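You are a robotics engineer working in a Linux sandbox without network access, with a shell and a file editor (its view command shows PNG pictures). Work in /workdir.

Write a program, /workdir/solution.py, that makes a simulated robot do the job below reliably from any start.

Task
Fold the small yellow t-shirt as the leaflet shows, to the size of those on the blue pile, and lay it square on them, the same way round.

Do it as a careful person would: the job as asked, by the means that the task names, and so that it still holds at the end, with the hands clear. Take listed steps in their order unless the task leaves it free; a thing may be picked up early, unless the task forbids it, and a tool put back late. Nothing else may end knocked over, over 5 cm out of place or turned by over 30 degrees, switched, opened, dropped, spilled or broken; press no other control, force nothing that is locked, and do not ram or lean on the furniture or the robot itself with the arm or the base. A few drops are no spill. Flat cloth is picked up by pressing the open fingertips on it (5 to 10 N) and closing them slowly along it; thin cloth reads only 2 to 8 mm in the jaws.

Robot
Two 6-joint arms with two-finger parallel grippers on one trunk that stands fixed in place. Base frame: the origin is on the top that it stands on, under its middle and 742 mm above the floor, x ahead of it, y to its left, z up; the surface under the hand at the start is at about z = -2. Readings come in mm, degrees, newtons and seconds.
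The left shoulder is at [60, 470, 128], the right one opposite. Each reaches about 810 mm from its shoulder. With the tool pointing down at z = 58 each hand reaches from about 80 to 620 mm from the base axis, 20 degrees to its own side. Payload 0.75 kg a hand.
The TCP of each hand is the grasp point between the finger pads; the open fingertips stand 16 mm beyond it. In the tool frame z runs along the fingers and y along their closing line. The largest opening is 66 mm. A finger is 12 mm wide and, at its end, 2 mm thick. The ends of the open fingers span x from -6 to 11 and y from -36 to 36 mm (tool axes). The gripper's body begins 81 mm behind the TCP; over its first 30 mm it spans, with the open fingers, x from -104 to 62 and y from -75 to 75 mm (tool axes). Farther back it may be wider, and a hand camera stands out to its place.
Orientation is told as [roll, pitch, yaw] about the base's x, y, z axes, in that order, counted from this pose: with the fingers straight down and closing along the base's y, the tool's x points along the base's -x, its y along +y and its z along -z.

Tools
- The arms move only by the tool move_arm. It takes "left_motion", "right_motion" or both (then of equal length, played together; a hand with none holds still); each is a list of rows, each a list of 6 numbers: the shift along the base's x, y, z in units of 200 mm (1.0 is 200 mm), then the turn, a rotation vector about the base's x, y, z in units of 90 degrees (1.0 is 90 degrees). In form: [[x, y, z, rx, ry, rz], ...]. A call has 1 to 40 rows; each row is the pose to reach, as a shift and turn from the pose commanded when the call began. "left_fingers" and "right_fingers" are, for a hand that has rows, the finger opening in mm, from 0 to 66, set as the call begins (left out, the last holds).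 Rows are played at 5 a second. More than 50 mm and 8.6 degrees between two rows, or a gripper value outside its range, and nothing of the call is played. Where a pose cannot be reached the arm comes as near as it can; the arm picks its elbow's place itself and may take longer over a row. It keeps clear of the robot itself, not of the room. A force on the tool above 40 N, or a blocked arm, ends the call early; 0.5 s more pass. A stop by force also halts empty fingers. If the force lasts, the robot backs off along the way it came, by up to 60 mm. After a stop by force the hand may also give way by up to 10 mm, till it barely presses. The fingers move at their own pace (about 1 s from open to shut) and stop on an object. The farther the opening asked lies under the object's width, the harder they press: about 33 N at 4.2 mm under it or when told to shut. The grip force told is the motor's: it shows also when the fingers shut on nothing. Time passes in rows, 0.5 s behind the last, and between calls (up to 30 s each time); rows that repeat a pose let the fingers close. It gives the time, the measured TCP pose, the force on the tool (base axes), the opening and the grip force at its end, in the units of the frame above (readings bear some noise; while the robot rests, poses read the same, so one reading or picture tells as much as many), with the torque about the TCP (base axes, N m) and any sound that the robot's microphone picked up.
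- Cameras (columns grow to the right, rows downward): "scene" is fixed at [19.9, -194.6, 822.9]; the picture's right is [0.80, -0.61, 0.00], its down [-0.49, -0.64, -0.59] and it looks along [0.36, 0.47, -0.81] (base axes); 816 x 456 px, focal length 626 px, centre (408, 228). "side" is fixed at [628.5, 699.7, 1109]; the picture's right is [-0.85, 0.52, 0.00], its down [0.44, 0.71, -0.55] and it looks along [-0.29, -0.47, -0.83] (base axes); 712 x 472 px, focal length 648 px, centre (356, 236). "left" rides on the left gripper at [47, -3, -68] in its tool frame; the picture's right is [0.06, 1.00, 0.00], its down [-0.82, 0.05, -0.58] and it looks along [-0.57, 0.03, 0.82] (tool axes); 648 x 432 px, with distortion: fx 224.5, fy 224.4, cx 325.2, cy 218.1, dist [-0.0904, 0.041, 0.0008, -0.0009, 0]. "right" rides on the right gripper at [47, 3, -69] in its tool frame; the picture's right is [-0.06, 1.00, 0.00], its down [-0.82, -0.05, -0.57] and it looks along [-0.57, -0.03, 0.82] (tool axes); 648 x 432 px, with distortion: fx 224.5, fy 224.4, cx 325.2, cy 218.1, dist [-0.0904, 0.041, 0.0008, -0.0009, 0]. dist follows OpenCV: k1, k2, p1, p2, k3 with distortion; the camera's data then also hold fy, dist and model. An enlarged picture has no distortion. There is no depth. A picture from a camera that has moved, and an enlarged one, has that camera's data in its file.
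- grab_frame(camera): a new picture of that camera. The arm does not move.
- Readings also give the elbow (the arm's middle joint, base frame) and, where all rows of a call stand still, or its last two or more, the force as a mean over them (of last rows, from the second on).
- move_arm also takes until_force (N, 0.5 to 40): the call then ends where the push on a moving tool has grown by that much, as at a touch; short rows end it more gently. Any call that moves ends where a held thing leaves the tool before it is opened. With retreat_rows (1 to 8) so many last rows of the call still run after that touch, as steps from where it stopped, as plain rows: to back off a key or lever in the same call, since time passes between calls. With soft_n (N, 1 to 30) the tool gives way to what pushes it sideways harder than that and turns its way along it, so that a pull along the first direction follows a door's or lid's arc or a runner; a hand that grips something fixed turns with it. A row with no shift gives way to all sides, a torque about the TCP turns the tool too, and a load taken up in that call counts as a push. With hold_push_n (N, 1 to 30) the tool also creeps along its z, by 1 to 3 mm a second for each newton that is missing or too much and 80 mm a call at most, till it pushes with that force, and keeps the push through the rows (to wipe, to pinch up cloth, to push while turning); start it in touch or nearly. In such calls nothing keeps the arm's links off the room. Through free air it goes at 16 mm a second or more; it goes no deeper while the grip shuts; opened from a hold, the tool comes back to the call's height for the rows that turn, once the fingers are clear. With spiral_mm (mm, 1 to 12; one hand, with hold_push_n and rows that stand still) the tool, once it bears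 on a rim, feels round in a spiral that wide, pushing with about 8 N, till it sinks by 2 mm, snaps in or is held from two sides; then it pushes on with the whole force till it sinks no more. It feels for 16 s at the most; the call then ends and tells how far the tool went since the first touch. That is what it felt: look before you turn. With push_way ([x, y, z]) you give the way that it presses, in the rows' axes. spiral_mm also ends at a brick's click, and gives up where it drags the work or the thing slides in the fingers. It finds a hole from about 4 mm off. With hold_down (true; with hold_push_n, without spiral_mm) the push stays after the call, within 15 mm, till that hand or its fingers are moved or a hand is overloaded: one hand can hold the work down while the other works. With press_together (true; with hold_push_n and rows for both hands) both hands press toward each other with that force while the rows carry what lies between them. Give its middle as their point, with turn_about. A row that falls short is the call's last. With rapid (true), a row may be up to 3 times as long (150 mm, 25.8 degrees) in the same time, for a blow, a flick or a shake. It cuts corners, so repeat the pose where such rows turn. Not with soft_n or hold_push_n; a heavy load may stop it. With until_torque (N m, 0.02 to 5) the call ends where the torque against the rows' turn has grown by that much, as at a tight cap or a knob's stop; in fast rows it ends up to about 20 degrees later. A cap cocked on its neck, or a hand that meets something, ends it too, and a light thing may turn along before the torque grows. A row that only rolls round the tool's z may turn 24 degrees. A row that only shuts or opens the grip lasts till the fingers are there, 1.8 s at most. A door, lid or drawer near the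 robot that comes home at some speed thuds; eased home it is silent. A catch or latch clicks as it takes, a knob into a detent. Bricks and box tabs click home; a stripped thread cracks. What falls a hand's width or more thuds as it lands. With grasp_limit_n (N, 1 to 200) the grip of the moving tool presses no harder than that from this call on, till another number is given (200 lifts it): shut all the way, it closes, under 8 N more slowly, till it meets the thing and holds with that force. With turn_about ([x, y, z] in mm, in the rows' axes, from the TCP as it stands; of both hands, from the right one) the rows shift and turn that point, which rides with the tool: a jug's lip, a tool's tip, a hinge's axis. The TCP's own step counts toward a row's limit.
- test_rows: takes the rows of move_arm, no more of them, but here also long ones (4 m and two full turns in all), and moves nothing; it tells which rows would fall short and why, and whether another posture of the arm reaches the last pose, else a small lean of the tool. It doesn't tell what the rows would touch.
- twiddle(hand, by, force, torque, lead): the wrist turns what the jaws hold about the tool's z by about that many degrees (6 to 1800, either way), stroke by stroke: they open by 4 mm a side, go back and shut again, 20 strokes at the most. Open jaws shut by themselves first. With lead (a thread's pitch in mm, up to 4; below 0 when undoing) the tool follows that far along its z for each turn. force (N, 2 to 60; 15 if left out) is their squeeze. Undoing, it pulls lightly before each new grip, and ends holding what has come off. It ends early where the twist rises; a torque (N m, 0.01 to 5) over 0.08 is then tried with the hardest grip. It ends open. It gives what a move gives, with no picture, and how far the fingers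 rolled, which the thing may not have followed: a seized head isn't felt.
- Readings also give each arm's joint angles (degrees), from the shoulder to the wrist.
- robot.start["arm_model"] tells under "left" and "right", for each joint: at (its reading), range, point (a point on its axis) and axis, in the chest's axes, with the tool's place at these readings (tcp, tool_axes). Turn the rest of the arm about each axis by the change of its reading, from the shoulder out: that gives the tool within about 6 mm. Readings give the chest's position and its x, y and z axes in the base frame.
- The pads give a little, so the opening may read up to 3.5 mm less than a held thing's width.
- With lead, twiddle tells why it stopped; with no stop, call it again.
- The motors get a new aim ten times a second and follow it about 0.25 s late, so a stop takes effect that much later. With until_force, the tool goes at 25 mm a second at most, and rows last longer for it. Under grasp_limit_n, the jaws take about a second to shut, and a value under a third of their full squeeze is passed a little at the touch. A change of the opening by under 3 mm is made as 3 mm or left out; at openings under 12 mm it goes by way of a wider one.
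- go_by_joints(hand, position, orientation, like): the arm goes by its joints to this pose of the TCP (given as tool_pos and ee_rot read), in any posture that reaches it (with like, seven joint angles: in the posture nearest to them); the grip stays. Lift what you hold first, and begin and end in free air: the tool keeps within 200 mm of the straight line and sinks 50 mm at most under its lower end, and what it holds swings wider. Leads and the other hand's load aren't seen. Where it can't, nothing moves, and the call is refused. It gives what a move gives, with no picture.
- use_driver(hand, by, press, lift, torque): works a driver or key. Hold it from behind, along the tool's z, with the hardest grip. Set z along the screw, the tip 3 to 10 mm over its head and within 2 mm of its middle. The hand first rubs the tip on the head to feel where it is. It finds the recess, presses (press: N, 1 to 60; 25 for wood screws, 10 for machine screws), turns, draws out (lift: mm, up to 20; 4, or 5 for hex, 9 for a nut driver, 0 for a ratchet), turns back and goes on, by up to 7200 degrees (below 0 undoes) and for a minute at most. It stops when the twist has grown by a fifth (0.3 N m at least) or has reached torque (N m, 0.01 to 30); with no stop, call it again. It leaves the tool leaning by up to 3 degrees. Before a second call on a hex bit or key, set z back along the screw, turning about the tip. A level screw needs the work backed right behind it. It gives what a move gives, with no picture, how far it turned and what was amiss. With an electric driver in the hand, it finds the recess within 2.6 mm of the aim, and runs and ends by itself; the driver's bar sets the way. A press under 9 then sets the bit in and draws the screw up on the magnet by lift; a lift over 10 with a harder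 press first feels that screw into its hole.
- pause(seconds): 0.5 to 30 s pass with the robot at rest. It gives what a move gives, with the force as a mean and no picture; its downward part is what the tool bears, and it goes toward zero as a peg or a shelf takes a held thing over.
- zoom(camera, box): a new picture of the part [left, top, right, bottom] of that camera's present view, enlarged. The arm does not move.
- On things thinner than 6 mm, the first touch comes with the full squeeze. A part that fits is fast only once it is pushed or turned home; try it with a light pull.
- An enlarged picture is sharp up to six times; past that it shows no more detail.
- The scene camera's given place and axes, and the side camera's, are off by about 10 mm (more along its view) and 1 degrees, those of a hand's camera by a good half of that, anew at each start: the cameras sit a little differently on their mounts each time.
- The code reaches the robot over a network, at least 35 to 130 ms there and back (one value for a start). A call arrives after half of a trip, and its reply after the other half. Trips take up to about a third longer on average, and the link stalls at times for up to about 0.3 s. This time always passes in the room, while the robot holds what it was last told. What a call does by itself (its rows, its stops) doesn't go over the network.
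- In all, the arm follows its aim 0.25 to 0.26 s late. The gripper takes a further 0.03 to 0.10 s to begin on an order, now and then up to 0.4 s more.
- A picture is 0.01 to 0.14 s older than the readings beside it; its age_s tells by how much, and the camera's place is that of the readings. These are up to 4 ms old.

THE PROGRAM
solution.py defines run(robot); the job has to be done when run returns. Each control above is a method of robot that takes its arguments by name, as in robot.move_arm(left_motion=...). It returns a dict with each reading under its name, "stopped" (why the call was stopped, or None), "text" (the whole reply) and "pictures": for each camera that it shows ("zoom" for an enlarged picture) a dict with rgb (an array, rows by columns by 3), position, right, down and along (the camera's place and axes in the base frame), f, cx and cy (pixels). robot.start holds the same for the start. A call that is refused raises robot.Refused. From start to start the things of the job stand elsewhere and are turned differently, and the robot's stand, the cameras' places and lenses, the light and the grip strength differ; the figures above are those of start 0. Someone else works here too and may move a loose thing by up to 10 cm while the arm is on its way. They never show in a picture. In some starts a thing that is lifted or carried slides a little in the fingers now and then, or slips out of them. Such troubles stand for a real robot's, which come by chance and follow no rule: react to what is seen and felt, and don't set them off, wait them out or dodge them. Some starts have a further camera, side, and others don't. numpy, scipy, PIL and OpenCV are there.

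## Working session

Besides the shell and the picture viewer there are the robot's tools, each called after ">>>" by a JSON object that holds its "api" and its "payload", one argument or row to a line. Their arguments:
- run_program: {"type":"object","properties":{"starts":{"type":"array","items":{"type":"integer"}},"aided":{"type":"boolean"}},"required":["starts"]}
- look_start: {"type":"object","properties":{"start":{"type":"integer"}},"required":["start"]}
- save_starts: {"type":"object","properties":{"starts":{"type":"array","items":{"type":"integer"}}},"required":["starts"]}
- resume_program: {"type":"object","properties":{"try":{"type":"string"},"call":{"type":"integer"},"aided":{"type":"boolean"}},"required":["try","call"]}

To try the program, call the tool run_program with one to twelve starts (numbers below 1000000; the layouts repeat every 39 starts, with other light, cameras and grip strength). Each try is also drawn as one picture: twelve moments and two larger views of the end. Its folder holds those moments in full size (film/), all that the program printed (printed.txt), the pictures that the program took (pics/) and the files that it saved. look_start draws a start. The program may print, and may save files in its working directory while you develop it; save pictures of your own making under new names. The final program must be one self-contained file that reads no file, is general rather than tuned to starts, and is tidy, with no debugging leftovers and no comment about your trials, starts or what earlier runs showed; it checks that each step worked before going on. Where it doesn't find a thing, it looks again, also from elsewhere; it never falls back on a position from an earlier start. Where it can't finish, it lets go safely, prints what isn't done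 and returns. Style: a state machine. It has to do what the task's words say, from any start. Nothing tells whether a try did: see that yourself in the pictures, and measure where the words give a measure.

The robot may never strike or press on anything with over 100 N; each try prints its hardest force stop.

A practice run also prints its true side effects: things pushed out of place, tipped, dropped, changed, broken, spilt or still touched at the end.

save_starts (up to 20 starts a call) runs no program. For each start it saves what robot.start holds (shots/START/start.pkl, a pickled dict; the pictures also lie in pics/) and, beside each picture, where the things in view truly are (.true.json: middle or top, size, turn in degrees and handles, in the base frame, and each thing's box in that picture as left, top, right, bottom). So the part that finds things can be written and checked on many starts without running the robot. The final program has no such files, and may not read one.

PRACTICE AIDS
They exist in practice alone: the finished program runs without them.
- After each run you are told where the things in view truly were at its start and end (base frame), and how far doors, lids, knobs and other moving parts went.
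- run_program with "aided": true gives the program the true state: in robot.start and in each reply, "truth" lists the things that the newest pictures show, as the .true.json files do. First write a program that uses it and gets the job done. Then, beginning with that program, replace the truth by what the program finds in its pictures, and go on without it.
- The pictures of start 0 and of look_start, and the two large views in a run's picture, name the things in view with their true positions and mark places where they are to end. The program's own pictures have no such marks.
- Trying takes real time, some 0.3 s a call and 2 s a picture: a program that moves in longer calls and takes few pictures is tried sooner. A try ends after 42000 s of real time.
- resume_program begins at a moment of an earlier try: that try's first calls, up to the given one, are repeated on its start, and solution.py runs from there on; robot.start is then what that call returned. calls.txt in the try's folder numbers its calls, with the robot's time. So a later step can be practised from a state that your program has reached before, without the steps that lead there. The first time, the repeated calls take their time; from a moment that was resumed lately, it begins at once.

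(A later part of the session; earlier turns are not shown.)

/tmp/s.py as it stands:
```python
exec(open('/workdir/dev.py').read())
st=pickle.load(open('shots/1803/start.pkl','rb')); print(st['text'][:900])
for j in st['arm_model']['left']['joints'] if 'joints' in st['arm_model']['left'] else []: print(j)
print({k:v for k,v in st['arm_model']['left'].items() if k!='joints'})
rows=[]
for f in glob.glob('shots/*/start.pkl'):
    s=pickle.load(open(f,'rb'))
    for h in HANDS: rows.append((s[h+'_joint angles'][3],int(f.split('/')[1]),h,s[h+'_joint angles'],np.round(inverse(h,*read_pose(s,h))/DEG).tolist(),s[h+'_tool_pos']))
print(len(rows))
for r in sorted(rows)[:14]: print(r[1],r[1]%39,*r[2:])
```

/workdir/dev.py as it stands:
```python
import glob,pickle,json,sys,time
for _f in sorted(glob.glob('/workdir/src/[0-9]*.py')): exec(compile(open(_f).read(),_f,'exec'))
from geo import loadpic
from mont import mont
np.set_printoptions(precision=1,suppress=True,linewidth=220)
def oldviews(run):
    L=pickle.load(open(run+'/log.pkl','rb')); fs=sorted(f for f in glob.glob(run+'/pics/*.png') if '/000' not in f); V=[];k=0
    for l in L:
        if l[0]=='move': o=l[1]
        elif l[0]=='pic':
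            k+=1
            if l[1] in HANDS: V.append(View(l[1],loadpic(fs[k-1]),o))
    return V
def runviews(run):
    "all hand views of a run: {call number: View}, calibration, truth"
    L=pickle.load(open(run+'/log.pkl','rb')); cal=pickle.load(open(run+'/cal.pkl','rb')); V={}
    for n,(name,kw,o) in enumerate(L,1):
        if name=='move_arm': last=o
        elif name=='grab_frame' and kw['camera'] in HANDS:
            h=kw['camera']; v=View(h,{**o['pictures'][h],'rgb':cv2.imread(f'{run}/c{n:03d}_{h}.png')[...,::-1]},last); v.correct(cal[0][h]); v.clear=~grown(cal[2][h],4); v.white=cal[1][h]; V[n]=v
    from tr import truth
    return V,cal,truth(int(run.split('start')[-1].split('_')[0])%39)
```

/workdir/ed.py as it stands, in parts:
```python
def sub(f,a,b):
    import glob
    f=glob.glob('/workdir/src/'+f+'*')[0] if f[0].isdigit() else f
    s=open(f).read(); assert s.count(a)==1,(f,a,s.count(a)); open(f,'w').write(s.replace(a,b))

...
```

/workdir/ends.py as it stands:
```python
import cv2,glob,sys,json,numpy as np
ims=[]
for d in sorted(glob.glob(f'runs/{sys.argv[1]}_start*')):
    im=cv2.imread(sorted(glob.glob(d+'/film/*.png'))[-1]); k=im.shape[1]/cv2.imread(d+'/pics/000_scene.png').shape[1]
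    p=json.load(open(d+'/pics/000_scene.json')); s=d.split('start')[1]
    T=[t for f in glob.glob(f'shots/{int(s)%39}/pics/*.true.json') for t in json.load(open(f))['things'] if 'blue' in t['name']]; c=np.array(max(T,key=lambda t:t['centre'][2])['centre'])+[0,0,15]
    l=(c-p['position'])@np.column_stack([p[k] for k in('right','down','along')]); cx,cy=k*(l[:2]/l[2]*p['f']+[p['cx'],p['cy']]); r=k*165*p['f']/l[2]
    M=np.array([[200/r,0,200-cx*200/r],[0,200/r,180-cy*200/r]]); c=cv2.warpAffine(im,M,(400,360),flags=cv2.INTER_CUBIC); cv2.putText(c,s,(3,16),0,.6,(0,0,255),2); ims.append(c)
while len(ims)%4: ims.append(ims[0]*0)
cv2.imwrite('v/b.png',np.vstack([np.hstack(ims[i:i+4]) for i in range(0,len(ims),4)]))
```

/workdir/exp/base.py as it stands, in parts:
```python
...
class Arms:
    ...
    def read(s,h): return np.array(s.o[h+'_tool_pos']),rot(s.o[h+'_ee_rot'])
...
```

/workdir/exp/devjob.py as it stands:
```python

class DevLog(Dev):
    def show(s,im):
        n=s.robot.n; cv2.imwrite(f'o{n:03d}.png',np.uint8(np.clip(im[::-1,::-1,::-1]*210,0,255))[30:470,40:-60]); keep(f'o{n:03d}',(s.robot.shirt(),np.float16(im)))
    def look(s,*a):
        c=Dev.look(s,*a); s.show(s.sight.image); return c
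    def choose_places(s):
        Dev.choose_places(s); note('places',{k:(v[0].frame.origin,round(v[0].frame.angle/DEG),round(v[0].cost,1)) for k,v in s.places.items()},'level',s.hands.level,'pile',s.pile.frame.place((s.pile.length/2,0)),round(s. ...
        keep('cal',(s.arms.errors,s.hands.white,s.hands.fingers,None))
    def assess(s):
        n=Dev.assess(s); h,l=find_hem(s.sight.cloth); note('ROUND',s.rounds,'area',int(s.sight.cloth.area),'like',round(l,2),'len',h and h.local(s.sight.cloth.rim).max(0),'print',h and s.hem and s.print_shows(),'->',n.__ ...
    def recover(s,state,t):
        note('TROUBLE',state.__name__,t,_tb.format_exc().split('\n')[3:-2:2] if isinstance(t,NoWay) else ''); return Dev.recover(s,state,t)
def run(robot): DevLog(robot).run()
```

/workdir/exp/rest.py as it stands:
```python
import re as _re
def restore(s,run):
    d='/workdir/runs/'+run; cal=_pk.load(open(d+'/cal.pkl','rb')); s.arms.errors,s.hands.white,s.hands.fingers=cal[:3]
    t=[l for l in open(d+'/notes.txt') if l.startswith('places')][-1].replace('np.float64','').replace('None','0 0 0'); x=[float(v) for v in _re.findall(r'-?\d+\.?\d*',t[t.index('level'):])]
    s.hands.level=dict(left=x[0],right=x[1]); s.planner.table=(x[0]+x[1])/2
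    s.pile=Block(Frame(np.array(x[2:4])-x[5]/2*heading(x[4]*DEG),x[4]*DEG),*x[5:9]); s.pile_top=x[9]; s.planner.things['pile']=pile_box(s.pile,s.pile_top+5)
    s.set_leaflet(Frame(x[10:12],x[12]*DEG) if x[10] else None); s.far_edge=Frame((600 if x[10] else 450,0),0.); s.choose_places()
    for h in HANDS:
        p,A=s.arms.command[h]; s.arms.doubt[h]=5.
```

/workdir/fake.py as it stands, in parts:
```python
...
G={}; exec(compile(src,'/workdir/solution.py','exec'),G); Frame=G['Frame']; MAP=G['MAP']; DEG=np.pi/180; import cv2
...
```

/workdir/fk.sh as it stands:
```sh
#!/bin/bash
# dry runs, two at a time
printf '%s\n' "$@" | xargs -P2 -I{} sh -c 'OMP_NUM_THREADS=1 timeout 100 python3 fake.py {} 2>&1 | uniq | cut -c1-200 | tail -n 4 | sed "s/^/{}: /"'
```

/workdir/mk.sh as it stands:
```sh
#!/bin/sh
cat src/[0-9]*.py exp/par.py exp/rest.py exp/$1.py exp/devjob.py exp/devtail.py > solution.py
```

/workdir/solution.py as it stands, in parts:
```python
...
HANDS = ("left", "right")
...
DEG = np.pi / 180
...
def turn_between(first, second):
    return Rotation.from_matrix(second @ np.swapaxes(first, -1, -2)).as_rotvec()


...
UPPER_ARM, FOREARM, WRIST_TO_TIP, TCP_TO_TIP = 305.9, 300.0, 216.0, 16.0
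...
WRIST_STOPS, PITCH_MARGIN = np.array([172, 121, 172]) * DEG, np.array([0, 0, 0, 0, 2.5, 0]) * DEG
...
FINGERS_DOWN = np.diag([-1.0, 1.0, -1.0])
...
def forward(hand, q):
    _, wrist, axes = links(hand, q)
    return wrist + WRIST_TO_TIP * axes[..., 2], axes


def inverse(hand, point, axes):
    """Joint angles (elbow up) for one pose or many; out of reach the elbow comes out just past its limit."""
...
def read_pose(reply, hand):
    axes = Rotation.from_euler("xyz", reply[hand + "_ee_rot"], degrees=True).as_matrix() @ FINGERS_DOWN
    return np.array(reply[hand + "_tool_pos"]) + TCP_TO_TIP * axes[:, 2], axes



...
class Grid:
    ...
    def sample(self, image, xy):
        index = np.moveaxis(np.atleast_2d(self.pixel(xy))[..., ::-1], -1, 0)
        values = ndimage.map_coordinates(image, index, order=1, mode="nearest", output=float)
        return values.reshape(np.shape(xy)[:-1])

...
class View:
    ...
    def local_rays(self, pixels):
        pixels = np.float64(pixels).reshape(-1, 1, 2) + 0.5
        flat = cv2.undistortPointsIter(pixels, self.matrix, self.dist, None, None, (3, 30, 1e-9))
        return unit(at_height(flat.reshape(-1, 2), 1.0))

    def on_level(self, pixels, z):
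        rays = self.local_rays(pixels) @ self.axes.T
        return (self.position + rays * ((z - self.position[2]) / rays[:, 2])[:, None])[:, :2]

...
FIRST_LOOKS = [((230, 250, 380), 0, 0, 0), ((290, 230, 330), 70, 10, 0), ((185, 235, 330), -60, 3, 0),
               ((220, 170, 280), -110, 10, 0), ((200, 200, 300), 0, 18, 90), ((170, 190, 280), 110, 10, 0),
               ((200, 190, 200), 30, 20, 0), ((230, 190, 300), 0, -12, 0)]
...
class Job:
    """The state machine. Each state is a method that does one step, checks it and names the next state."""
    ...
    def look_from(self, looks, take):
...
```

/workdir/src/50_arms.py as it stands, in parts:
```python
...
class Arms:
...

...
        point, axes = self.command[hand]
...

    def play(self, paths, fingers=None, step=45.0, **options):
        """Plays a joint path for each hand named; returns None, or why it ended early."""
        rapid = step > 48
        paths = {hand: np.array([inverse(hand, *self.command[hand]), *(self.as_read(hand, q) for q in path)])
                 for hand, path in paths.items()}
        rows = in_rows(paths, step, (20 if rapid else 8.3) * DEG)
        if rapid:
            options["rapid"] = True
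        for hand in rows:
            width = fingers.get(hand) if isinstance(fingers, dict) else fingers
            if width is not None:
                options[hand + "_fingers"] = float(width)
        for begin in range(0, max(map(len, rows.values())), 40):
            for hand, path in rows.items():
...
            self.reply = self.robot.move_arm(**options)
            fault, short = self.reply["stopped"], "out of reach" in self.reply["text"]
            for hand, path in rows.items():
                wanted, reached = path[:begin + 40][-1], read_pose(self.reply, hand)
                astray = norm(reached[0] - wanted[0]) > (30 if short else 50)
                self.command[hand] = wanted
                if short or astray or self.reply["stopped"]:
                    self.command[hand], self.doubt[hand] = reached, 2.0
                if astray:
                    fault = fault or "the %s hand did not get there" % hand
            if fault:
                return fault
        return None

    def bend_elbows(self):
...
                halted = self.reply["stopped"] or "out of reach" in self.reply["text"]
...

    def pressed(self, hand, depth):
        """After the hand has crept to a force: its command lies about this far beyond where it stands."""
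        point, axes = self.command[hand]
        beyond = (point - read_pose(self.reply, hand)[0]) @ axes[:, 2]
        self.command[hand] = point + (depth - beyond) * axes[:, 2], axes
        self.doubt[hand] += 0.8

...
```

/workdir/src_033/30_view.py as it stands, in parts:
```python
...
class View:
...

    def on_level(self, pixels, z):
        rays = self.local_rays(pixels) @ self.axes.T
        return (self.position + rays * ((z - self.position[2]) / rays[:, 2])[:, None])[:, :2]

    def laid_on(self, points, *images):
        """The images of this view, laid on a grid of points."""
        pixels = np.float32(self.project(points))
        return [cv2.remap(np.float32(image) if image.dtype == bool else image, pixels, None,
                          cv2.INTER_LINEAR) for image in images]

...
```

>>> {"api": "run_program", "payload": {
  "starts": [1803],
  "aided": true
}}

```text
start 1803: the program ran to its end; ended at 24 s after 12 calls; force stops 0; side effects: none; picture: runs/038_start1803/film.png
truly, at the start (base frame, mm): small yellow t-shirt middle [87.0, -149.0, 13.0], its own corners (two of the hem, then the upper outer ends) [[140.0, -133.0, -5.0], [82.0, -154.0, -7.0], [63.0, -83.0, -7.0], [115.0, -269.0, -7.0]], the middle of its top edge [37.0, -178.0, -7.0], 22% lying open; folded blue t-shirt middle [193.0, 184.0, 23.0], turned 114.0 degrees; folded blue t-shirt middle [191.0, 193.0, 2.0], turned 111.0 degrees
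truly, at the end (base frame, mm): small yellow t-shirt middle [87.0, -149.0, 13.0], its own corners (two of the hem, then the upper outer ends) [[140.0, -133.0, -5.0], [82.0, -154.0, -7.0], [63.0, -83.0, -7.0], [115.0, -269.0, -7.0]], the middle of its top edge [37.0, -178.0, -7.0], 22% lying open; folded blue t-shirt middle [193.0, 184.0, 23.0], turned 114.0 degrees; folded blue t-shirt middle [191.0, 193.0, 2.0], turned 111.0 degrees
5 [64.2, 56.4, 0.0, 2.1, -0.1, 125.2, 64.2] None False
4 [64.2, 56.6, 0.0, 2.0, -0.1, 125.1, 64.2] None False
6 [64.3, 56.6, 0.0, 2.0, -0.1, 126.7, 64.2] None False
5 [64.3, 56.6, 0.0, 2.0, -0.1, 125.3, 64.2] None False
4 [64.3, 56.8, 0.0, 2.0, -0.1, 126.7, 64.2] None False
6 [64.3, 56.7, 0.0, 2.0, -0.1, 126.7, 64.1] None False
5 [64.3, 56.5, 0.0, 2.0, -0.1, 124.9, 64.1] None False
4 [64.3, 56.8, 0.0, 2.0, -0.1, 126.7, 64.1] None False
6 [64.3, 56.8, 0.0, 2.0, -0.1, 126.7, 64.2] None False
5 [64.3, 56.5, 0.0, 2.0, -0.1, 124.6, 64.2] None False
4 [64.3, 56.7, 0.0, 2.0, -0.1, 125.3, 64.2] None False
6 [64.3, 56.2, 0.0, 2.0, -0.1, 124.3, 64.2] None False
```

>>> {"api": "save_starts", "payload": {
  "starts": [9009,9048,9087,9126,9165,9018,9057,9096,9135,9174,9213,9252,9291,9330,9016,9055,9094,9133,9029,9068]
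}}

```text
shots/9009: start.pkl, pics/000_scene.true.json, pics/000_right.true.json, pics/000_left.true.json, pics/000_side.true.json
shots/9048: start.pkl, pics/000_scene.true.json, pics/000_right.true.json, pics/000_left.true.json, pics/000_side.true.json
shots/9087: start.pkl, pics/000_scene.true.json, pics/000_right.true.json, pics/000_left.true.json, pics/000_side.true.json
shots/9126: start.pkl, pics/000_scene.true.json, pics/000_right.true.json, pics/000_left.true.json, pics/000_side.true.json
shots/9165: start.pkl, pics/000_scene.true.json, pics/000_right.true.json, pics/000_left.true.json, pics/000_side.true.json
shots/9018: start.pkl, pics/000_scene.true.json, pics/000_right.true.json, pics/000_left.true.json, pics/000_side.true.json
shots/9057: start.pkl, pics/000_scene.true.json, pics/000_right.true.json, pics/000_left.true.json, pics/000_side.true.json
shots/9096: start.pkl, pics/000_scene.true.json, pics/000_right.true.json, pics/000_left.true.json, pics/000_side.true.json
shots/9135: start.pkl, pics/000_scene.true.json, pics/000_right.true.json, pics/000_left.true.json, pics/000_side.true.json
shots/9174: start.pkl, pics/000_scene.true.json, pics/000_right.true.json, pics/000_left.true.json, pics/000_side.true.json
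shots/9213: start.pkl, pics/000_scene.true.json, pics/000_right.true.json, pics/000_left.true.json, pics/000_side.true.json
shots/9252: start.pkl, pics/000_scene.true.json, pics/000_right.true.json, pics/000_left.true.json, pics/000_side.true.json
shots/9291: start.pkl, pics/000_scene.true.json, pics/000_right.true.json, pics/000_left.true.json, pics/000_side.true.json
shots/9330: start.pkl, pics/000_scene.true.json, pics/000_right.true.json, pics/000_left.true.json, pics/000_side.true.json
shots/9016: start.pkl, pics/000_scene.true.json, pics/000_right.true.json, pics/000_left.true.json, pics/000_side.true.json
shots/9055: start.pkl, pics/000_scene.true.json, pics/000_right.true.json, pics/000_left.true.json, pics/000_side.true.json
shots/9094: start.pkl, pics/000_scene.true.json, pics/000_right.true.json, pics/000_left.true.json, pics/000_side.true.json
shots/9133: start.pkl, pics/000_scene.true.json, pics/000_right.true.json, pics/000_left.true.json, pics/000_side.true.json
shots/9029: start.pkl, pics/000_scene.true.json, pics/000_right.true.json, pics/000_left.true.json, pics/000_side.true.json
shots/9068: start.pkl, pics/000_scene.true.json, pics/000_right.true.json, pics/000_left.true.json, pics/000_side.true.json
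```

```bash
cd /workdir; python3 /tmp/s.py | tail -14
```

```text
1803 9 left [64.2, 53.9, 0.0, 8.1, 0.0, 120.7, 64.2] [-64.0, 53.0, 22.0, 0.0, 108.0, -64.0] [291.9, -10.2, 198.3]
9135 9 left [64.1, 47.1, 0.0, 17.8, 0.0, 116.2, 64.1] [-64.0, 51.0, 22.0, 0.0, 109.0, -64.0] [290.5, -5.4, 216.0]
1645 7 right [64.1, 45.9, 0.0, 19.9, 0.1, 115.2, 64.0] [64.0, 51.0, 22.0, -0.0, 109.0, 64.0] [290.2, 4.3, 217.0]
39 0 right [63.9, 44.8, 0.0, 20.9, 0.1, 115.3, 63.8] [64.0, 50.0, 22.0, 0.0, 109.0, 64.0] [290.1, 0.3, 222.9]
1638 0 right [63.9, 44.8, 0.0, 20.9, 0.1, 115.3, 63.8] [64.0, 50.0, 22.0, 0.0, 109.0, 64.0] [290.2, 0.2, 223.2]
20 20 right [63.8, 43.4, 0.0, 23.1, 0.1, 114.4, 63.7] [64.0, 50.0, 22.0, 0.0, 109.0, 64.0] [289.6, -1.8, 224.4]
7 7 right [64.0, 44.0, 0.0, 23.5, 0.1, 113.4, 63.9] [64.0, 51.0, 22.0, 0.0, 109.0, 64.0] [290.1, 2.2, 217.4]
9094 7 right [63.9, 43.2, 0.0, 25.1, 0.1, 112.7, 63.9] [64.0, 51.0, 22.0, -0.0, 109.0, 64.0] [290.1, 1.0, 217.0]
1641 3 right [63.8, 42.3, 0.0, 25.8, 0.0, 112.6, 63.7] [64.0, 50.0, 22.0, -0.0, 109.0, 64.0] [290.3, -1.6, 221.2]
9165 0 right [63.7, 41.5, 0.0, 27.0, 0.1, 112.4, 63.6] [64.0, 50.0, 22.0, 0.0, 109.0, 64.0] [290.1, -4.4, 223.1]
12 12 right [55.7, 40.8, 0.0, 28.2, 0.1, 112.1, 55.6] [56.0, 50.0, 22.0, 0.0, 110.0, 56.0] [351.8, -42.5, 223.8]
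9126 0 right [63.7, 40.8, 0.0, 28.3, 0.1, 111.8, 63.5] [64.0, 50.0, 22.0, 0.0, 110.0, 64.0] [289.9, -5.3, 223.5]
0 0 right [63.6, 40.0, 0.0, 29.8, 0.0, 111.1, 63.5] [64.0, 50.0, 22.0, 0.0, 110.0, 63.0] [290.0, -7.1, 223.2]
17 17 left [63.6, 39.7, 0.0, 31.1, 0.0, 110.2, 63.5] [-64.0, 50.0, 22.0, 0.0, 109.0, -63.0] [290.2, 6.9, 220.0]
```

```bash
cd /workdir; PYTHONPATH=. python3 - <<'E'
from ed import sub
t=open('src/50_arms.py').read(); a=t.index('    def bend_elbows'); b=t.index('    def pressed')
t=t[:a]+'''    def bend_elbows(self):
        """Brings back an elbow that stands beyond straight: with the wrist at its stop it can bend one way only."""
        for hand, _ in itertools.product(HANDS, range(3)):
            if self.reply[hand + "_joint angles"][3] * DEG < STRAIGHT_ELBOW + 3 * DEG:
                swivel, shoulder, elbow, roll, _, twist = inverse(hand, *self.command[hand])
                poses = [forward(hand, np.array([swivel, shoulder + (elbow - bend) / 2, bend, roll, PITCH_STOP, twist]))
                         for bend in np.arange(0, 40, 4) * DEG]
                self.reply = self.robot.move_arm(rapid=True, **{hand + "_motion": self.motion(hand, poses)})
                halted = self.reply["stopped"] or "out of reach" in self.reply["text"]
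                self.command[hand] = read_pose(self.reply, hand) if halted else poses[-1]

'''+t[b:]
open('src/50_arms.py','w').write(t)
if 'def motion' not in t:
    sub('50','''                point, axes = self.command[hand]
                options[hand + "_motion"] = [
                    np.r_[(p - point - TCP_TO_TIP * (a - axes)[:, 2]) / 200,
                          turn_between(axes, a) / (90 * DEG)].tolist()
                    for p, a in path[begin:begin + 40]]
''','''                options[hand + "_motion"] = self.motion(hand, path[begin:begin + 40])
''')
    sub('50','''    def play(self, paths''','''    def motion(self, hand, poses):
        """The rows that lead from the hand's command through these poses."""
        point, axes = self.command[hand]
        return [np.r_[(p - point - TCP_TO_TIP * (a - axes)[:, 2]) / 200, turn_between(axes, a) / (90 * DEG)].tolist()
                for p, a in poses]

    def play(self, paths''')
    sub('20','STRAIGHT_ELBOW_DEGREES = 11.3','STRAIGHT_ELBOW, PITCH_STOP = 11.3 * DEG, 126 * DEG')
E
cat src/[0-9]*.py > solution.py; cat >> solution.py <<'E'
def run(robot):
    class R:
        start=robot.start; Refused=robot.Refused; grab_frame=robot.grab_frame
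        def move_arm(s,**k):
            o=robot.move_arm(**k); print(len(k['left_motion']),o['left_joint angles'],o['left_tool_pos'],o['stopped'],'reach' in o['text']); return o
    j=Job(R()); j.arms.bend_elbows(); j.look_from(FIRST_LOOKS[:2],lambda h:0)
E
```

```text
(no output)
```

>>> {"api": "run_program", "payload": {
  "starts": [1803],
  "aided": true
}}

```text
start 1803: the program ran to its end; ended at 6 s after 3 calls; force stops 0; side effects: none; picture: runs/040_start1803/film.png
truly, at the start (base frame, mm): small yellow t-shirt middle [87.0, -149.0, 13.0], its own corners (two of the hem, then the upper outer ends) [[140.0, -133.0, -5.0], [82.0, -154.0, -7.0], [63.0, -83.0, -7.0], [115.0, -269.0, -7.0]], the middle of its top edge [37.0, -178.0, -7.0], 22% lying open; folded blue t-shirt middle [193.0, 184.0, 23.0], turned 114.0 degrees; folded blue t-shirt middle [191.0, 193.0, 2.0], turned 111.0 degrees
truly, at the end (base frame, mm): small yellow t-shirt middle [87.0, -149.0, 13.0], its own corners (two of the hem, then the upper outer ends) [[140.0, -133.0, -5.0], [82.0, -154.0, -7.0], [63.0, -83.0, -7.0], [115.0, -269.0, -7.0]], the middle of its top edge [37.0, -178.0, -7.0], 22% lying open; folded blue t-shirt middle [193.0, 184.0, 23.0], turned 114.0 degrees; folded blue t-shirt middle [191.0, 193.0, 2.0], turned 111.0 degrees
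10 [64.3, 35.3, 0.0, 47.0, 0.1, 125.7, 64.3] [244.6, 86.6, 202.2] None False
4 [51.2, -5.2, 0.0, 60.4, 1.6, 123.3, -0.1] [234.3, 246.2, 403.7] None False
4 [46.3, -7.0, 0.0, 74.4, 0.1, 102.6, 69.3] [290.6, 228.1, 351.2] None False
```

```bash
cd /workdir; grep -n "joint angles" fake.py | head -3; timeout 400 ./fk.sh 1 2>&1 | tail -3; cat src/[0-9]*.py > solution.py; rm -rf src_041; cp -r src src_041; cp solution.py final_041.py
python3 -m pyflakes solution.py 2>/dev/null; python3 - <<'E'
import ast,re,random,glob
t=open('solution.py').read(); T=ast.parse(t)
names=[n.name for n in ast.walk(T) if isinstance(n,(ast.FunctionDef,ast.ClassDef))]+[x.id for n in T.body if isinstance(n,ast.Assign) for g in n.targets for x in ast.walk(g) if isinstance(x,ast.Name)]
print('unused',[n for n in names if len(re.findall(r'\b'+n+r'\b',t))<2], 'longest',max(map(len,t.split('\n'))), 'open(' in t,'truth' in t)
used={int(d.split('start')[1].split('_')[0]) for d in glob.glob('runs/*start*')}
S=[random.randrange(300,20000)*39+l for l in random.sample(range(39),12)]; print(S,[s%39 for s in S],set(S)&used)
E
```

```text
1: 4 [40.8, 8.4, 0.0, 80.6, 0.0, 91.8, 40.7] [np.float64(229.62414842615718), np.float64(250.48639614256797), np.float64(395.8621481921358)] None False
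1: 4 [40.8, 8.4, 0.0, 80.6, 0.0, 91.8, 40.7] [np.float64(288.0776303128986), np.float64(232.005950977845), np.float64(345.7569240481953)] None False
1: 1 1 time 3
unused ['on_level'] longest 130 False False
[144264, 396318, 679957, 624131, 594756, 324445, 277864, 50534, 482140, 426606, 648101, 364347] [3, 0, 31, 14, 6, 4, 28, 29, 22, 24, 38, 9] set()
```

```bash
cd /workdir; python3 - <<'E'
t=open('src/30_view.py').read()
if 'def on_level' in t:
    a=t.index('    def on_level'); b=t.index('    def laid_on'); open('src/30_view.py','w').write(t[:a]+t[b:])
E
./mk.sh e16; timeout 500 ./fk.sh 1 2 2>&1 | tail -8; cat src/[0-9]*.py > solution.py; rm -rf src_041; cp -r src src_041; cp solution.py final_041.py; tail -4 solution.py; python3 -c "import solution"
```

```text
2:                      ^^^^^^^^^^
2: AttributeError: 'View' object has no attribute 'on_level'
2: 
2: 2 2 time 2
1:                      ^^^^^^^^^^
1: AttributeError: 'View' object has no attribute 'on_level'
1: 
1: 1 1 time 1


def run(robot):
    Job(robot).run()
```

```bash
cd /workdir; ls runs | tail -2; grep -n "on_level" src/*.py solution.py fake.py dev.py exp/par.py exp/dev*.py clean.py | cut -c1-200; cat fk.sh; head -8 fake.py | cut -c1-200
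```

```text
038_start1803
040_start1803
fake.py:68:            def paint(poly,z,c): im[MAP.sample(np.float32(MAP.fill(poly)),v.on_level(px,z)).reshape(216,324)>.5]=c
#!/bin/bash
# dry runs, two at a time
printf '%s\n' "$@" | xargs -P2 -I{} sh -c 'OMP_NUM_THREADS=1 timeout 100 python3 fake.py {} 2>&1 | uniq | cut -c1-200 | tail -n 4 | sed "s/^/{}: /"'
# kinematic dry run of solution.py with drawn shapes: catches plain bugs and reach problems before a slow try
import sys,os,pickle,glob,numpy as np
sys.path.insert(0,'/workdir'); from tr import truth
from scipy.spatial.transform import Rotation as Rot
s=int(sys.argv[1]); os.makedirs(f'/tmp/f_start{s}',exist_ok=True)
st=pickle.load(open(f'shots/{s%39}/start.pkl','rb')); th=truth(s%39)
src=open('solution.py').read(); os.chdir(f'/tmp/f_start{s}'); open('notes.txt','w'); [os.remove(f) for f in glob.glob('o*')]
G={}; exec(compile(src,'/workdir/solution.py','exec'),G); Frame=G['Frame']; MAP=G['MAP']; DEG=np.pi/180; import cv2
```

```bash
cd /workdir; python3 - <<'E'
t=open('fake.py').read()
if 'def on_level' not in t:
    L=t.split('\n'); L.insert(8,'''def on_level(self,pixels,z):
    rays=self.local_rays(pixels)@self.axes.T
    return (self.position+rays*((z-self.position[2])/rays[:,2])[:,None])[:,:2]
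G['View'].on_level=on_level'''); open('fake.py','w').write('\n'.join(L))
E
cat src/[0-9]*.py > solution.py; ./fk.sh 1 2; cmp solution.py final_041.py && echo same; ls runs | tail -2
```

```text
same
038_start1803
040_start1803
```

```bash
cd /workdir; ./mk.sh e16; ./fk.sh 1 2; grep -c Traceback /tmp/f_start[12]/notes.txt; cp final_041.py solution.py; cat src/[0-9]*.py | cmp - solution.py && echo clean
```

```text
2: Not done: the shirt is not folded neatly
2: 2 2 time 210
1: Not done: the shirt is not folded neatly
1: Not done: the leaflet is not back in its place
1: 1 1 time 223
/tmp/f_start1/notes.txt:0
/tmp/f_start2/notes.txt:0
clean
```

>>> {"api": "run_program", "payload": {
  "starts": [144264,396318,679957,624131,594756,324445,277864,50534,482140,426606,648101,364347]
}}

```text
start 144264: the program ran to its end; ended at 369 s after 257 calls; force stops 0; side effects: none; picture: runs/041_start144264/film.png
truly, at the start (base frame, mm): small yellow t-shirt middle [255.0, 102.0, 18.0], its own corners (two of the hem, then the upper outer ends) [[204.0, 79.0, -1.0], [259.0, 108.0, -2.0], [288.0, 40.0, -3.0], [211.0, 217.0, -3.0]], the middle of its top edge [301.0, 137.0, -2.0], 22% lying open; folded blue t-shirt middle [317.0, -132.0, 27.0], turned -76.0 degrees; folded blue t-shirt middle [319.0, -136.0, 6.0], turned -79.0 degrees; leaflet middle [554.0, 215.0, 129.0], turned -97.0 degrees
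truly, at the end (base frame, mm): small yellow t-shirt middle [304.0, -137.0, 51.0], its own corners (two of the hem, then the upper outer ends) [[379.0, -40.0, 51.0], [411.0, -150.0, 45.0], [326.0, -77.0, 54.0], [304.0, -80.0, 47.0]], the middle of its top edge [403.0, -101.0, 42.0], 26% lying open; leaflet middle [555.0, 220.0, 129.0], turned -97.0 degrees; folded blue t-shirt middle [318.0, -133.0, 27.0], turned -77.0 degrees; folded blue t-shirt middle [319.0, -136.0, 6.0], turned -79.0 degrees
The shirt lies folded on the pile.

start 396318: the program ran to its end; ended at 1217 s after 785 calls; force stops 0; side effects: none; picture: runs/041_start396318/film.png
truly, at the start (base frame, mm): small yellow t-shirt middle [314.0, 142.0, 20.0], its own corners (two of the hem, then the upper outer ends) [[269.0, 108.0, 1.0], [317.0, 148.0, 0.0], [359.0, 88.0, -1.0], [247.0, 245.0, -1.0]], the middle of its top edge [351.0, 186.0, 0.0], 22% lying open; folded blue t-shirt middle [251.0, -131.0, 29.0], turned -92.0 degrees; folded blue t-shirt middle [249.0, -141.0, 8.0], turned -95.0 degrees; leaflet middle [580.0, 76.0, 131.0], turned -99.0 degrees
truly, at the end (base frame, mm): small yellow t-shirt middle [239.0, -134.0, 53.0], its own corners (two of the hem, then the upper outer ends) [[339.0, -55.0, 43.0], [349.0, -139.0, 49.0], [278.0, -139.0, 55.0], [199.0, -76.0, 51.0]], the middle of its top edge [329.0, -132.0, 58.0], 27% lying open; folded blue t-shirt middle [253.0, -132.0, 29.0], turned -93.0 degrees; folded blue t-shirt middle [251.0, -143.0, 8.0], turned -96.0 degrees
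spread_by_ends: the left hand did not get there
spread_by_ends: the left hand did not get there
spread_by_sleeves: stopped in row 6 (right hand): the held thing left the tool; the commanded pose 
The shirt lies folded on the pile.

start 679957: the program ran to its end; ended at 974 s after 630 calls; force stops 0; side effects: none; picture: runs/041_start679957/film.png
truly, at the start (base frame, mm): small yellow t-shirt middle [190.0, 87.0, 19.0], its own corners (two of the hem, then the upper outer ends) [[142.0, 60.0, 0.0], [194.0, 93.0, -2.0], [228.0, 28.0, -2.0], [137.0, 198.0, -2.0]], the middle of its top edge [233.0, 126.0, -1.0], 22% lying open; folded blue t-shirt middle [171.0, -151.0, 28.0], turned -96.0 degrees; folded blue t-shirt middle [169.0, -165.0, 7.0], turned -98.0 degrees; leaflet middle [574.0, 99.0, 129.0], turned -97.0 degrees
truly, at the end (base frame, mm): small yellow t-shirt middle [156.0, -148.0, 51.0], its own corners (two of the hem, then the upper outer ends) [[262.0, -107.0, 54.0], [260.0, -205.0, 49.0], [190.0, -165.0, 43.0], [150.0, -54.0, 51.0]], the middle of its top edge [256.0, -166.0, 51.0], 25% lying open; folded blue t-shirt middle [171.0, -151.0, 28.0], turned -96.0 degrees; folded blue t-shirt middle [169.0, -165.0, 7.0], turned -98.0 degrees
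The shirt lies folded on the pile.

start 624131: the program ran to its end; ended at 408 s after 281 calls; force stops 0; side effects: none; picture: runs/041_start624131/film.png
truly, at the start (base frame, mm): small yellow t-shirt middle [214.0, 26.0, 20.0], its own corners (two of the hem, then the upper outer ends) [[163.0, 3.0, 1.0], [218.0, 32.0, 0.0], [247.0, -36.0, -1.0], [170.0, 142.0, 0.0]], the middle of its top edge [260.0, 62.0, 0.0], 22% lying open; leaflet middle [533.0, 58.0, 131.0], turned -76.0 degrees; folded blue t-shirt middle [159.0, -246.0, 29.0], turned -107.0 degrees; folded blue t-shirt middle [155.0, -255.0, 8.0], turned -109.0 degrees
truly, at the end (base frame, mm): small yellow t-shirt middle [153.0, -244.0, 53.0], its own corners (two of the hem, then the upper outer ends) [[266.0, -244.0, 48.0], [228.0, -288.0, 49.0], [193.0, -292.0, 55.0], [173.0, -217.0, 44.0]], the middle of its top edge [241.0, -263.0, 45.0], 26% lying open; folded blue t-shirt middle [159.0, -247.0, 29.0], turned -107.0 degrees; folded blue t-shirt middle [155.0, -255.0, 8.0], turned -109.0 degrees
The shirt lies folded on the pile.

start 594756: the program ran to its end; ended at 289 s after 201 calls; force stops 0; side effects: none; picture: runs/041_start594756/film.png
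truly, at the start (base frame, mm): small yellow t-shirt middle [264.0, 90.0, 21.0], its own corners (two of the hem, then the upper outer ends) [[218.0, 59.0, 3.0], [267.0, 97.0, 1.0], [307.0, 35.0, 1.0], [201.0, 196.0, 1.0]], the middle of its top edge [303.0, 133.0, 1.0], 22% lying open; folded blue t-shirt middle [263.0, -234.0, 31.0], turned -97.0 degrees; folded blue t-shirt middle [261.0, -248.0, 10.0], turned -100.0 degrees; leaflet middle [611.0, 93.0, 132.0], turned -101.0 degrees
truly, at the end (base frame, mm): small yellow t-shirt middle [254.0, -229.0, 54.0], its own corners (two of the hem, then the upper outer ends) [[354.0, -213.0, 50.0], [355.0, -289.0, 49.0], [301.0, -223.0, 46.0], [242.0, -161.0, 60.0]], the middle of its top edge [354.0, -256.0, 49.0], 26% lying open; folded blue t-shirt middle [264.0, -235.0, 31.0], turned -97.0 degrees; folded blue t-shirt middle [261.0, -248.0, 10.0], turned -100.0 degrees
The shirt lies folded on the pile.

start 324445: the program ran to its end; ended at 727 s after 480 calls; force stops 0; side effects: none; picture: runs/041_start324445/film.png
truly, at the start (base frame, mm): small yellow t-shirt middle [246.0, 32.0, 15.0], its own corners (two of the hem, then the upper outer ends) [[191.0, 19.0, -4.0], [251.0, 37.0, -5.0], [265.0, -36.0, -6.0], [226.0, 153.0, -5.0]], the middle of its top edge [298.0, 57.0, -5.0], 22% lying open; leaflet middle [492.0, 9.0, 126.0], turned -102.0 degrees; folded blue t-shirt middle [123.0, -211.0, 24.0], turned -83.0 degrees; folded blue t-shirt middle [125.0, -213.0, 3.0], turned -85.0 degrees
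truly, at the end (base frame, mm): small yellow t-shirt middle [116.0, -216.0, 48.0], its own corners (two of the hem, then the upper outer ends) [[204.0, -145.0, 41.0], [220.0, -241.0, 43.0], [110.0, -200.0, 39.0], [137.0, -154.0, 48.0]], the middle of its top edge [222.0, -195.0, 37.0], 27% lying open; folded blue t-shirt middle [124.0, -212.0, 24.0], turned -83.0 degrees; folded blue t-shirt middle [126.0, -213.0, 3.0], turned -85.0 degrees
The shirt lies folded on the pile.

start 277864: the program ran to its end; ended at 340 s after 246 calls; force stops 0; side effects: none; picture: runs/041_start277864/film.png
truly, at the start (base frame, mm): small yellow t-shirt middle [281.0, 108.0, 17.0], its own corners (two of the hem, then the upper outer ends) [[226.0, 102.0, -2.0], [287.0, 112.0, -3.0], [293.0, 39.0, -4.0], [275.0, 231.0, -3.0]], the middle of its top edge [335.0, 127.0, -3.0], 22% lying open; leaflet middle [572.0, 37.0, 128.0], turned -102.0 degrees; folded blue t-shirt middle [92.0, -214.0, 26.0], turned -94.0 degrees; folded blue t-shirt middle [90.0, -224.0, 5.0], turned -96.0 degrees
truly, at the end (base frame, mm): small yellow t-shirt middle [83.0, -216.0, 49.0], its own corners (two of the hem, then the upper outer ends) [[189.0, -175.0, 45.0], [185.0, -246.0, 51.0], [111.0, -181.0, 50.0], [85.0, -210.0, 41.0]], the middle of its top edge [185.0, -226.0, 49.0], 27% lying open; folded blue t-shirt middle [92.0, -215.0, 26.0], turned -94.0 degrees; folded blue t-shirt middle [90.0, -224.0, 5.0], turned -96.0 degrees
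The shirt lies folded on the pile.

start 50534: the program ran to its end; ended at 1103 s after 717 calls; force stops 0; side effects: none; picture: runs/041_start50534/film.png
truly, at the start (base frame, mm): small yellow t-shirt middle [160.0, -112.0, 12.0], its own corners (two of the hem, then the upper outer ends) [[213.0, -95.0, -7.0], [155.0, -117.0, -8.0], [135.0, -46.0, -9.0], [190.0, -231.0, -8.0]], the middle of its top edge [110.0, -141.0, -8.0], 22% lying open
truly, at the end (base frame, mm): small yellow t-shirt middle [146.0, 182.0, 44.0], its own corners (two of the hem, then the upper outer ends) [[56.0, 160.0, 41.0], [43.0, 219.0, 46.0], [148.0, 241.0, 54.0], [107.0, 193.0, 37.0]], the middle of its top edge [47.0, 195.0, 42.0], 26% lying open; folded blue t-shirt middle [143.0, 184.0, 21.0], turned 87.0 degrees; folded blue t-shirt middle [143.0, 190.0, 0.0], turned 85.0 degrees
fold_hem: stopped in row 15 (left hand): the held thing left the tool; the commanded pose 
The shirt lies folded on the pile.

start 482140: the program ran to its end; ended at 616 s after 403 calls; force stops 0; side effects: none; picture: runs/041_start482140/film.png
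truly, at the start (base frame, mm): small yellow t-shirt middle [285.0, -15.0, 14.0], its own corners (two of the hem, then the upper outer ends) [[230.0, -24.0, -4.0], [291.0, -11.0, -6.0], [300.0, -84.0, -6.0], [273.0, 107.0, -6.0]], the middle of its top edge [339.0, 7.0, -5.0], 22% lying open; folded blue t-shirt middle [173.0, -243.0, 24.0], turned -121.0 degrees; leaflet middle [575.0, -11.0, 125.0], turned -114.0 degrees; folded blue t-shirt middle [166.0, -244.0, 3.0], turned -123.0 degrees
truly, at the end (base frame, mm): small yellow t-shirt middle [168.0, -245.0, 47.0], its own corners (two of the hem, then the upper outer ends) [[283.0, -270.0, 41.0], [234.0, -307.0, 46.0], [168.0, -291.0, 44.0], [199.0, -229.0, 51.0]], the middle of its top edge [245.0, -304.0, 43.0], 25% lying open; folded blue t-shirt middle [174.0, -245.0, 24.0], turned -121.0 degrees; folded blue t-shirt middle [167.0, -246.0, 3.0], turned -123.0 degrees
The shirt lies folded on the pile.

start 426606: the program ran to its end; ended at 975 s after 651 calls; force stops 0; side effects: none; picture: runs/041_start426606/film.png
truly, at the start (base frame, mm): small yellow t-shirt middle [140.0, 145.0, 21.0], its own corners (two of the hem, then the upper outer ends) [[86.0, 130.0, 2.0], [145.0, 151.0, 0.0], [163.0, 79.0, 0.0], [114.0, 266.0, 0.0]], the middle of its top edge [191.0, 173.0, 1.0], 22% lying open; leaflet middle [479.0, 0.0, 131.0], turned -101.0 degrees; folded blue t-shirt middle [52.0, -195.0, 30.0], turned -98.0 degrees; folded blue t-shirt middle [50.0, -209.0, 9.0], turned -100.0 degrees
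truly, at the end (base frame, mm): small yellow t-shirt middle [44.0, -196.0, 54.0], its own corners (two of the hem, then the upper outer ends) [[141.0, -167.0, 54.0], [136.0, -231.0, 50.0], [86.0, -234.0, 50.0], [54.0, -152.0, 50.0]], the middle of its top edge [152.0, -202.0, 43.0], 26% lying open; folded blue t-shirt middle [52.0, -196.0, 30.0], turned -98.0 degrees; folded blue t-shirt middle [49.0, -210.0, 9.0], turned -101.0 degrees
The shirt lies folded on the pile.

start 648101: the program ran to its end; ended at 336 s after 232 calls; force stops 0; side effects: none; picture: runs/041_start648101/film.png
truly, at the start (base frame, mm): small yellow t-shirt middle [178.0, 122.0, 18.0], its own corners (two of the hem, then the upper outer ends) [[134.0, 88.0, -1.0], [181.0, 128.0, -3.0], [224.0, 68.0, -3.0], [110.0, 224.0, -3.0]], the middle of its top edge [215.0, 166.0, -2.0], 22% lying open; leaflet middle [507.0, 116.0, 128.0], turned -98.0 degrees; folded blue t-shirt middle [190.0, -200.0, 27.0], turned -63.0 degrees; folded blue t-shirt middle [193.0, -211.0, 6.0], turned -65.0 degrees
truly, at the end (base frame, mm): small yellow t-shirt middle [176.0, -202.0, 51.0], its own corners (two of the hem, then the upper outer ends) [[247.0, -130.0, 51.0], [299.0, -200.0, 45.0], [206.0, -174.0, 45.0], [142.0, -165.0, 68.0]], the middle of its top edge [280.0, -164.0, 40.0], 27% lying open; folded blue t-shirt middle [190.0, -201.0, 27.0], turned -63.0 degrees; folded blue t-shirt middle [193.0, -211.0, 6.0], turned -65.0 degrees; leaflet middle [511.0, 113.0, 128.0], turned -97.0 degrees
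The shirt lies folded on the pile.

start 364347: the program ran to its end; ended at 322 s after 215 calls; force stops 0; side effects: none; picture: runs/041_start364347/film.png
truly, at the start (base frame, mm): small yellow t-shirt middle [87.0, -149.0, 13.0], its own corners (two of the hem, then the upper outer ends) [[140.0, -133.0, -5.0], [82.0, -154.0, -7.0], [63.0, -83.0, -7.0], [115.0, -269.0, -7.0]], the middle of its top edge [37.0, -178.0, -7.0], 22% lying open; folded blue t-shirt middle [193.0, 184.0, 23.0], turned 114.0 degrees; folded blue t-shirt middle [191.0, 193.0, 2.0], turned 111.0 degrees
truly, at the end (base frame, mm): small yellow t-shirt middle [210.0, 189.0, 47.0], its own corners (two of the hem, then the upper outer ends) [[145.0, 82.0, 47.0], [87.0, 178.0, 48.0], [179.0, 172.0, 47.0], [214.0, 192.0, 38.0]], the middle of its top edge [126.0, 157.0, 45.0], 27% lying open; folded blue t-shirt middle [186.0, 182.0, 23.0], turned 110.0 degrees; folded blue t-shirt middle [190.0, 192.0, 2.0], turned 111.0 degrees
The shirt lies folded on the pile.
```

>>> {"api": "save_starts", "payload": {
  "starts": [144264,396318,679957,624131,594756,324445,277864,50534,482140,426606,648101,364347]
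}}

```text
shots/144264: start.pkl, pics/000_scene.true.json, pics/000_right.true.json, pics/000_left.true.json, pics/000_side.true.json
shots/396318: start.pkl, pics/000_scene.true.json, pics/000_right.true.json, pics/000_left.true.json, pics/000_side.true.json
shots/679957: start.pkl, pics/000_scene.true.json, pics/000_right.true.json, pics/000_left.true.json, pics/000_side.true.json
shots/624131: start.pkl, pics/000_scene.true.json, pics/000_right.true.json, pics/000_left.true.json, pics/000_side.true.json
shots/594756: start.pkl, pics/000_scene.true.json, pics/000_right.true.json, pics/000_left.true.json, pics/000_side.true.json
shots/324445: start.pkl, pics/000_scene.true.json, pics/000_right.true.json, pics/000_left.true.json, pics/000_side.true.json
shots/277864: start.pkl, pics/000_scene.true.json, pics/000_right.true.json, pics/000_left.true.json, pics/000_side.true.json
shots/50534: start.pkl, pics/000_scene.true.json, pics/000_right.true.json, pics/000_left.true.json, pics/000_side.true.json
shots/482140: start.pkl, pics/000_scene.true.json, pics/000_right.true.json, pics/000_left.true.json, pics/000_side.true.json
shots/426606: start.pkl, pics/000_scene.true.json, pics/000_right.true.json, pics/000_left.true.json, pics/000_side.true.json
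shots/648101: start.pkl, pics/000_scene.true.json, pics/000_right.true.json, pics/000_left.true.json, pics/000_side.true.json
shots/364347: start.pkl, pics/000_scene.true.json, pics/000_right.true.json, pics/000_left.true.json, pics/000_side.true.json
```

```bash
cd /workdir; cat clean.py; python3 ends.py 041; ls runs/041_start364347/pics | tail -12; tail -12 runs/041_start364347/calls.txt | cut -c1-120
```

```text
# views of a clean run, calibrated offline
exec(open('/workdir/dev.py').read())
import os
def cleanviews(run,s):
    d=f'/workdir/runs/{run}_start{s}'; st=pickle.load(open(f'/workdir/shots/{s}/start.pkl','rb'))
    mount={h:View(h,st['pictures'][h],st).mount for h in HANDS}
    fs=sorted((int(os.path.basename(f).split('_')[0]),f) for f in glob.glob(d+'/pics/*.png') if '/000_' not in f)
    def mk(f):
        h='left' if 'left' in f else 'right'; p=json.load(open(f[:-3]+'json')); p['rgb']=cv2.imread(f)[...,::-1]
        A=np.column_stack([p[k] for k in ('right','down','along')]); ax=Rotation.from_matrix(A@mount[h][1].T).as_matrix(); pt=np.array(p['position'])-ax@mount[h][0]
        return View(h,p,{h+'_tool_pos':pt-TCP_TO_TIP*ax[:,2],h+'_ee_rot':Rotation.from_matrix(ax@FINGERS_DOWN).as_euler('xyz',degrees=True)})
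    V={n:mk(f) for n,f in fs}
    if not os.path.exists(d+'/cal.pkl'):
        vs=list(V.values())[:16]; F={};W={}
        for h in HANDS:
            own=[v for v in vs if v.hand==h]; F[h],W[h]=finger_mask(own),table_white(own)
            for v in own: v.clear,v.white=~grown(F[h],3),W[h]
        E,pts=calibrate(vs,F); pickle.dump((E,W,F,pts),open(d+'/cal.pkl','wb'))
    E,W,F,pts=pickle.load(open(d+'/cal.pkl','rb'))
    for v in V.values(): v.correct(E[v.hand]); v.clear=~grown(F[v.hand],4); v.white=W[v.hand]
    T=[t for f in glob.glob(f'/workdir/shots/{s}/pics/*.true.json') for t in json.load(open(f))['things'] if 'blue' in t['name']]
    return V,max(T,key=lambda t:t['centre'][2])
class _J: leaflet=None
217_left.json
217_left.png
218_right.json
218_right.png
233_left.json
233_left.png
243_left.json
243_left.png
246_left.json
246_left.png
248_left.json
248_left.png
204 309.2 s move_arm
205 310.1 s move_arm
206 310.9 s move_arm
207 312.1 s move_arm
208 313.3 s move_arm
209 315.9 s move_arm
210 316.0 s grab_frame
211 318.0 s move_arm
212 318.1 s grab_frame
213 319.4 s move_arm
214 319.5 s grab_frame
215 321.9 s move_armTraceback (most recent call last):
  File "/workdir/ends.py", line 6, in <module>
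    T=[t for f in glob.glob(f'shots/{int(s)%39}/pics/*.true.json') for t in json.load(open(f))['things'] if 'blue' in t['name']]; c=np.array(max(T,key=lambda t:t['centre'][2])['centre'])+[0,0,15]
                                                                                                                                             ~~~^^^^^^^^^^^^^^^^^^^^^^^^^^^^^^^
ValueError: max() iterable argument is empty
```

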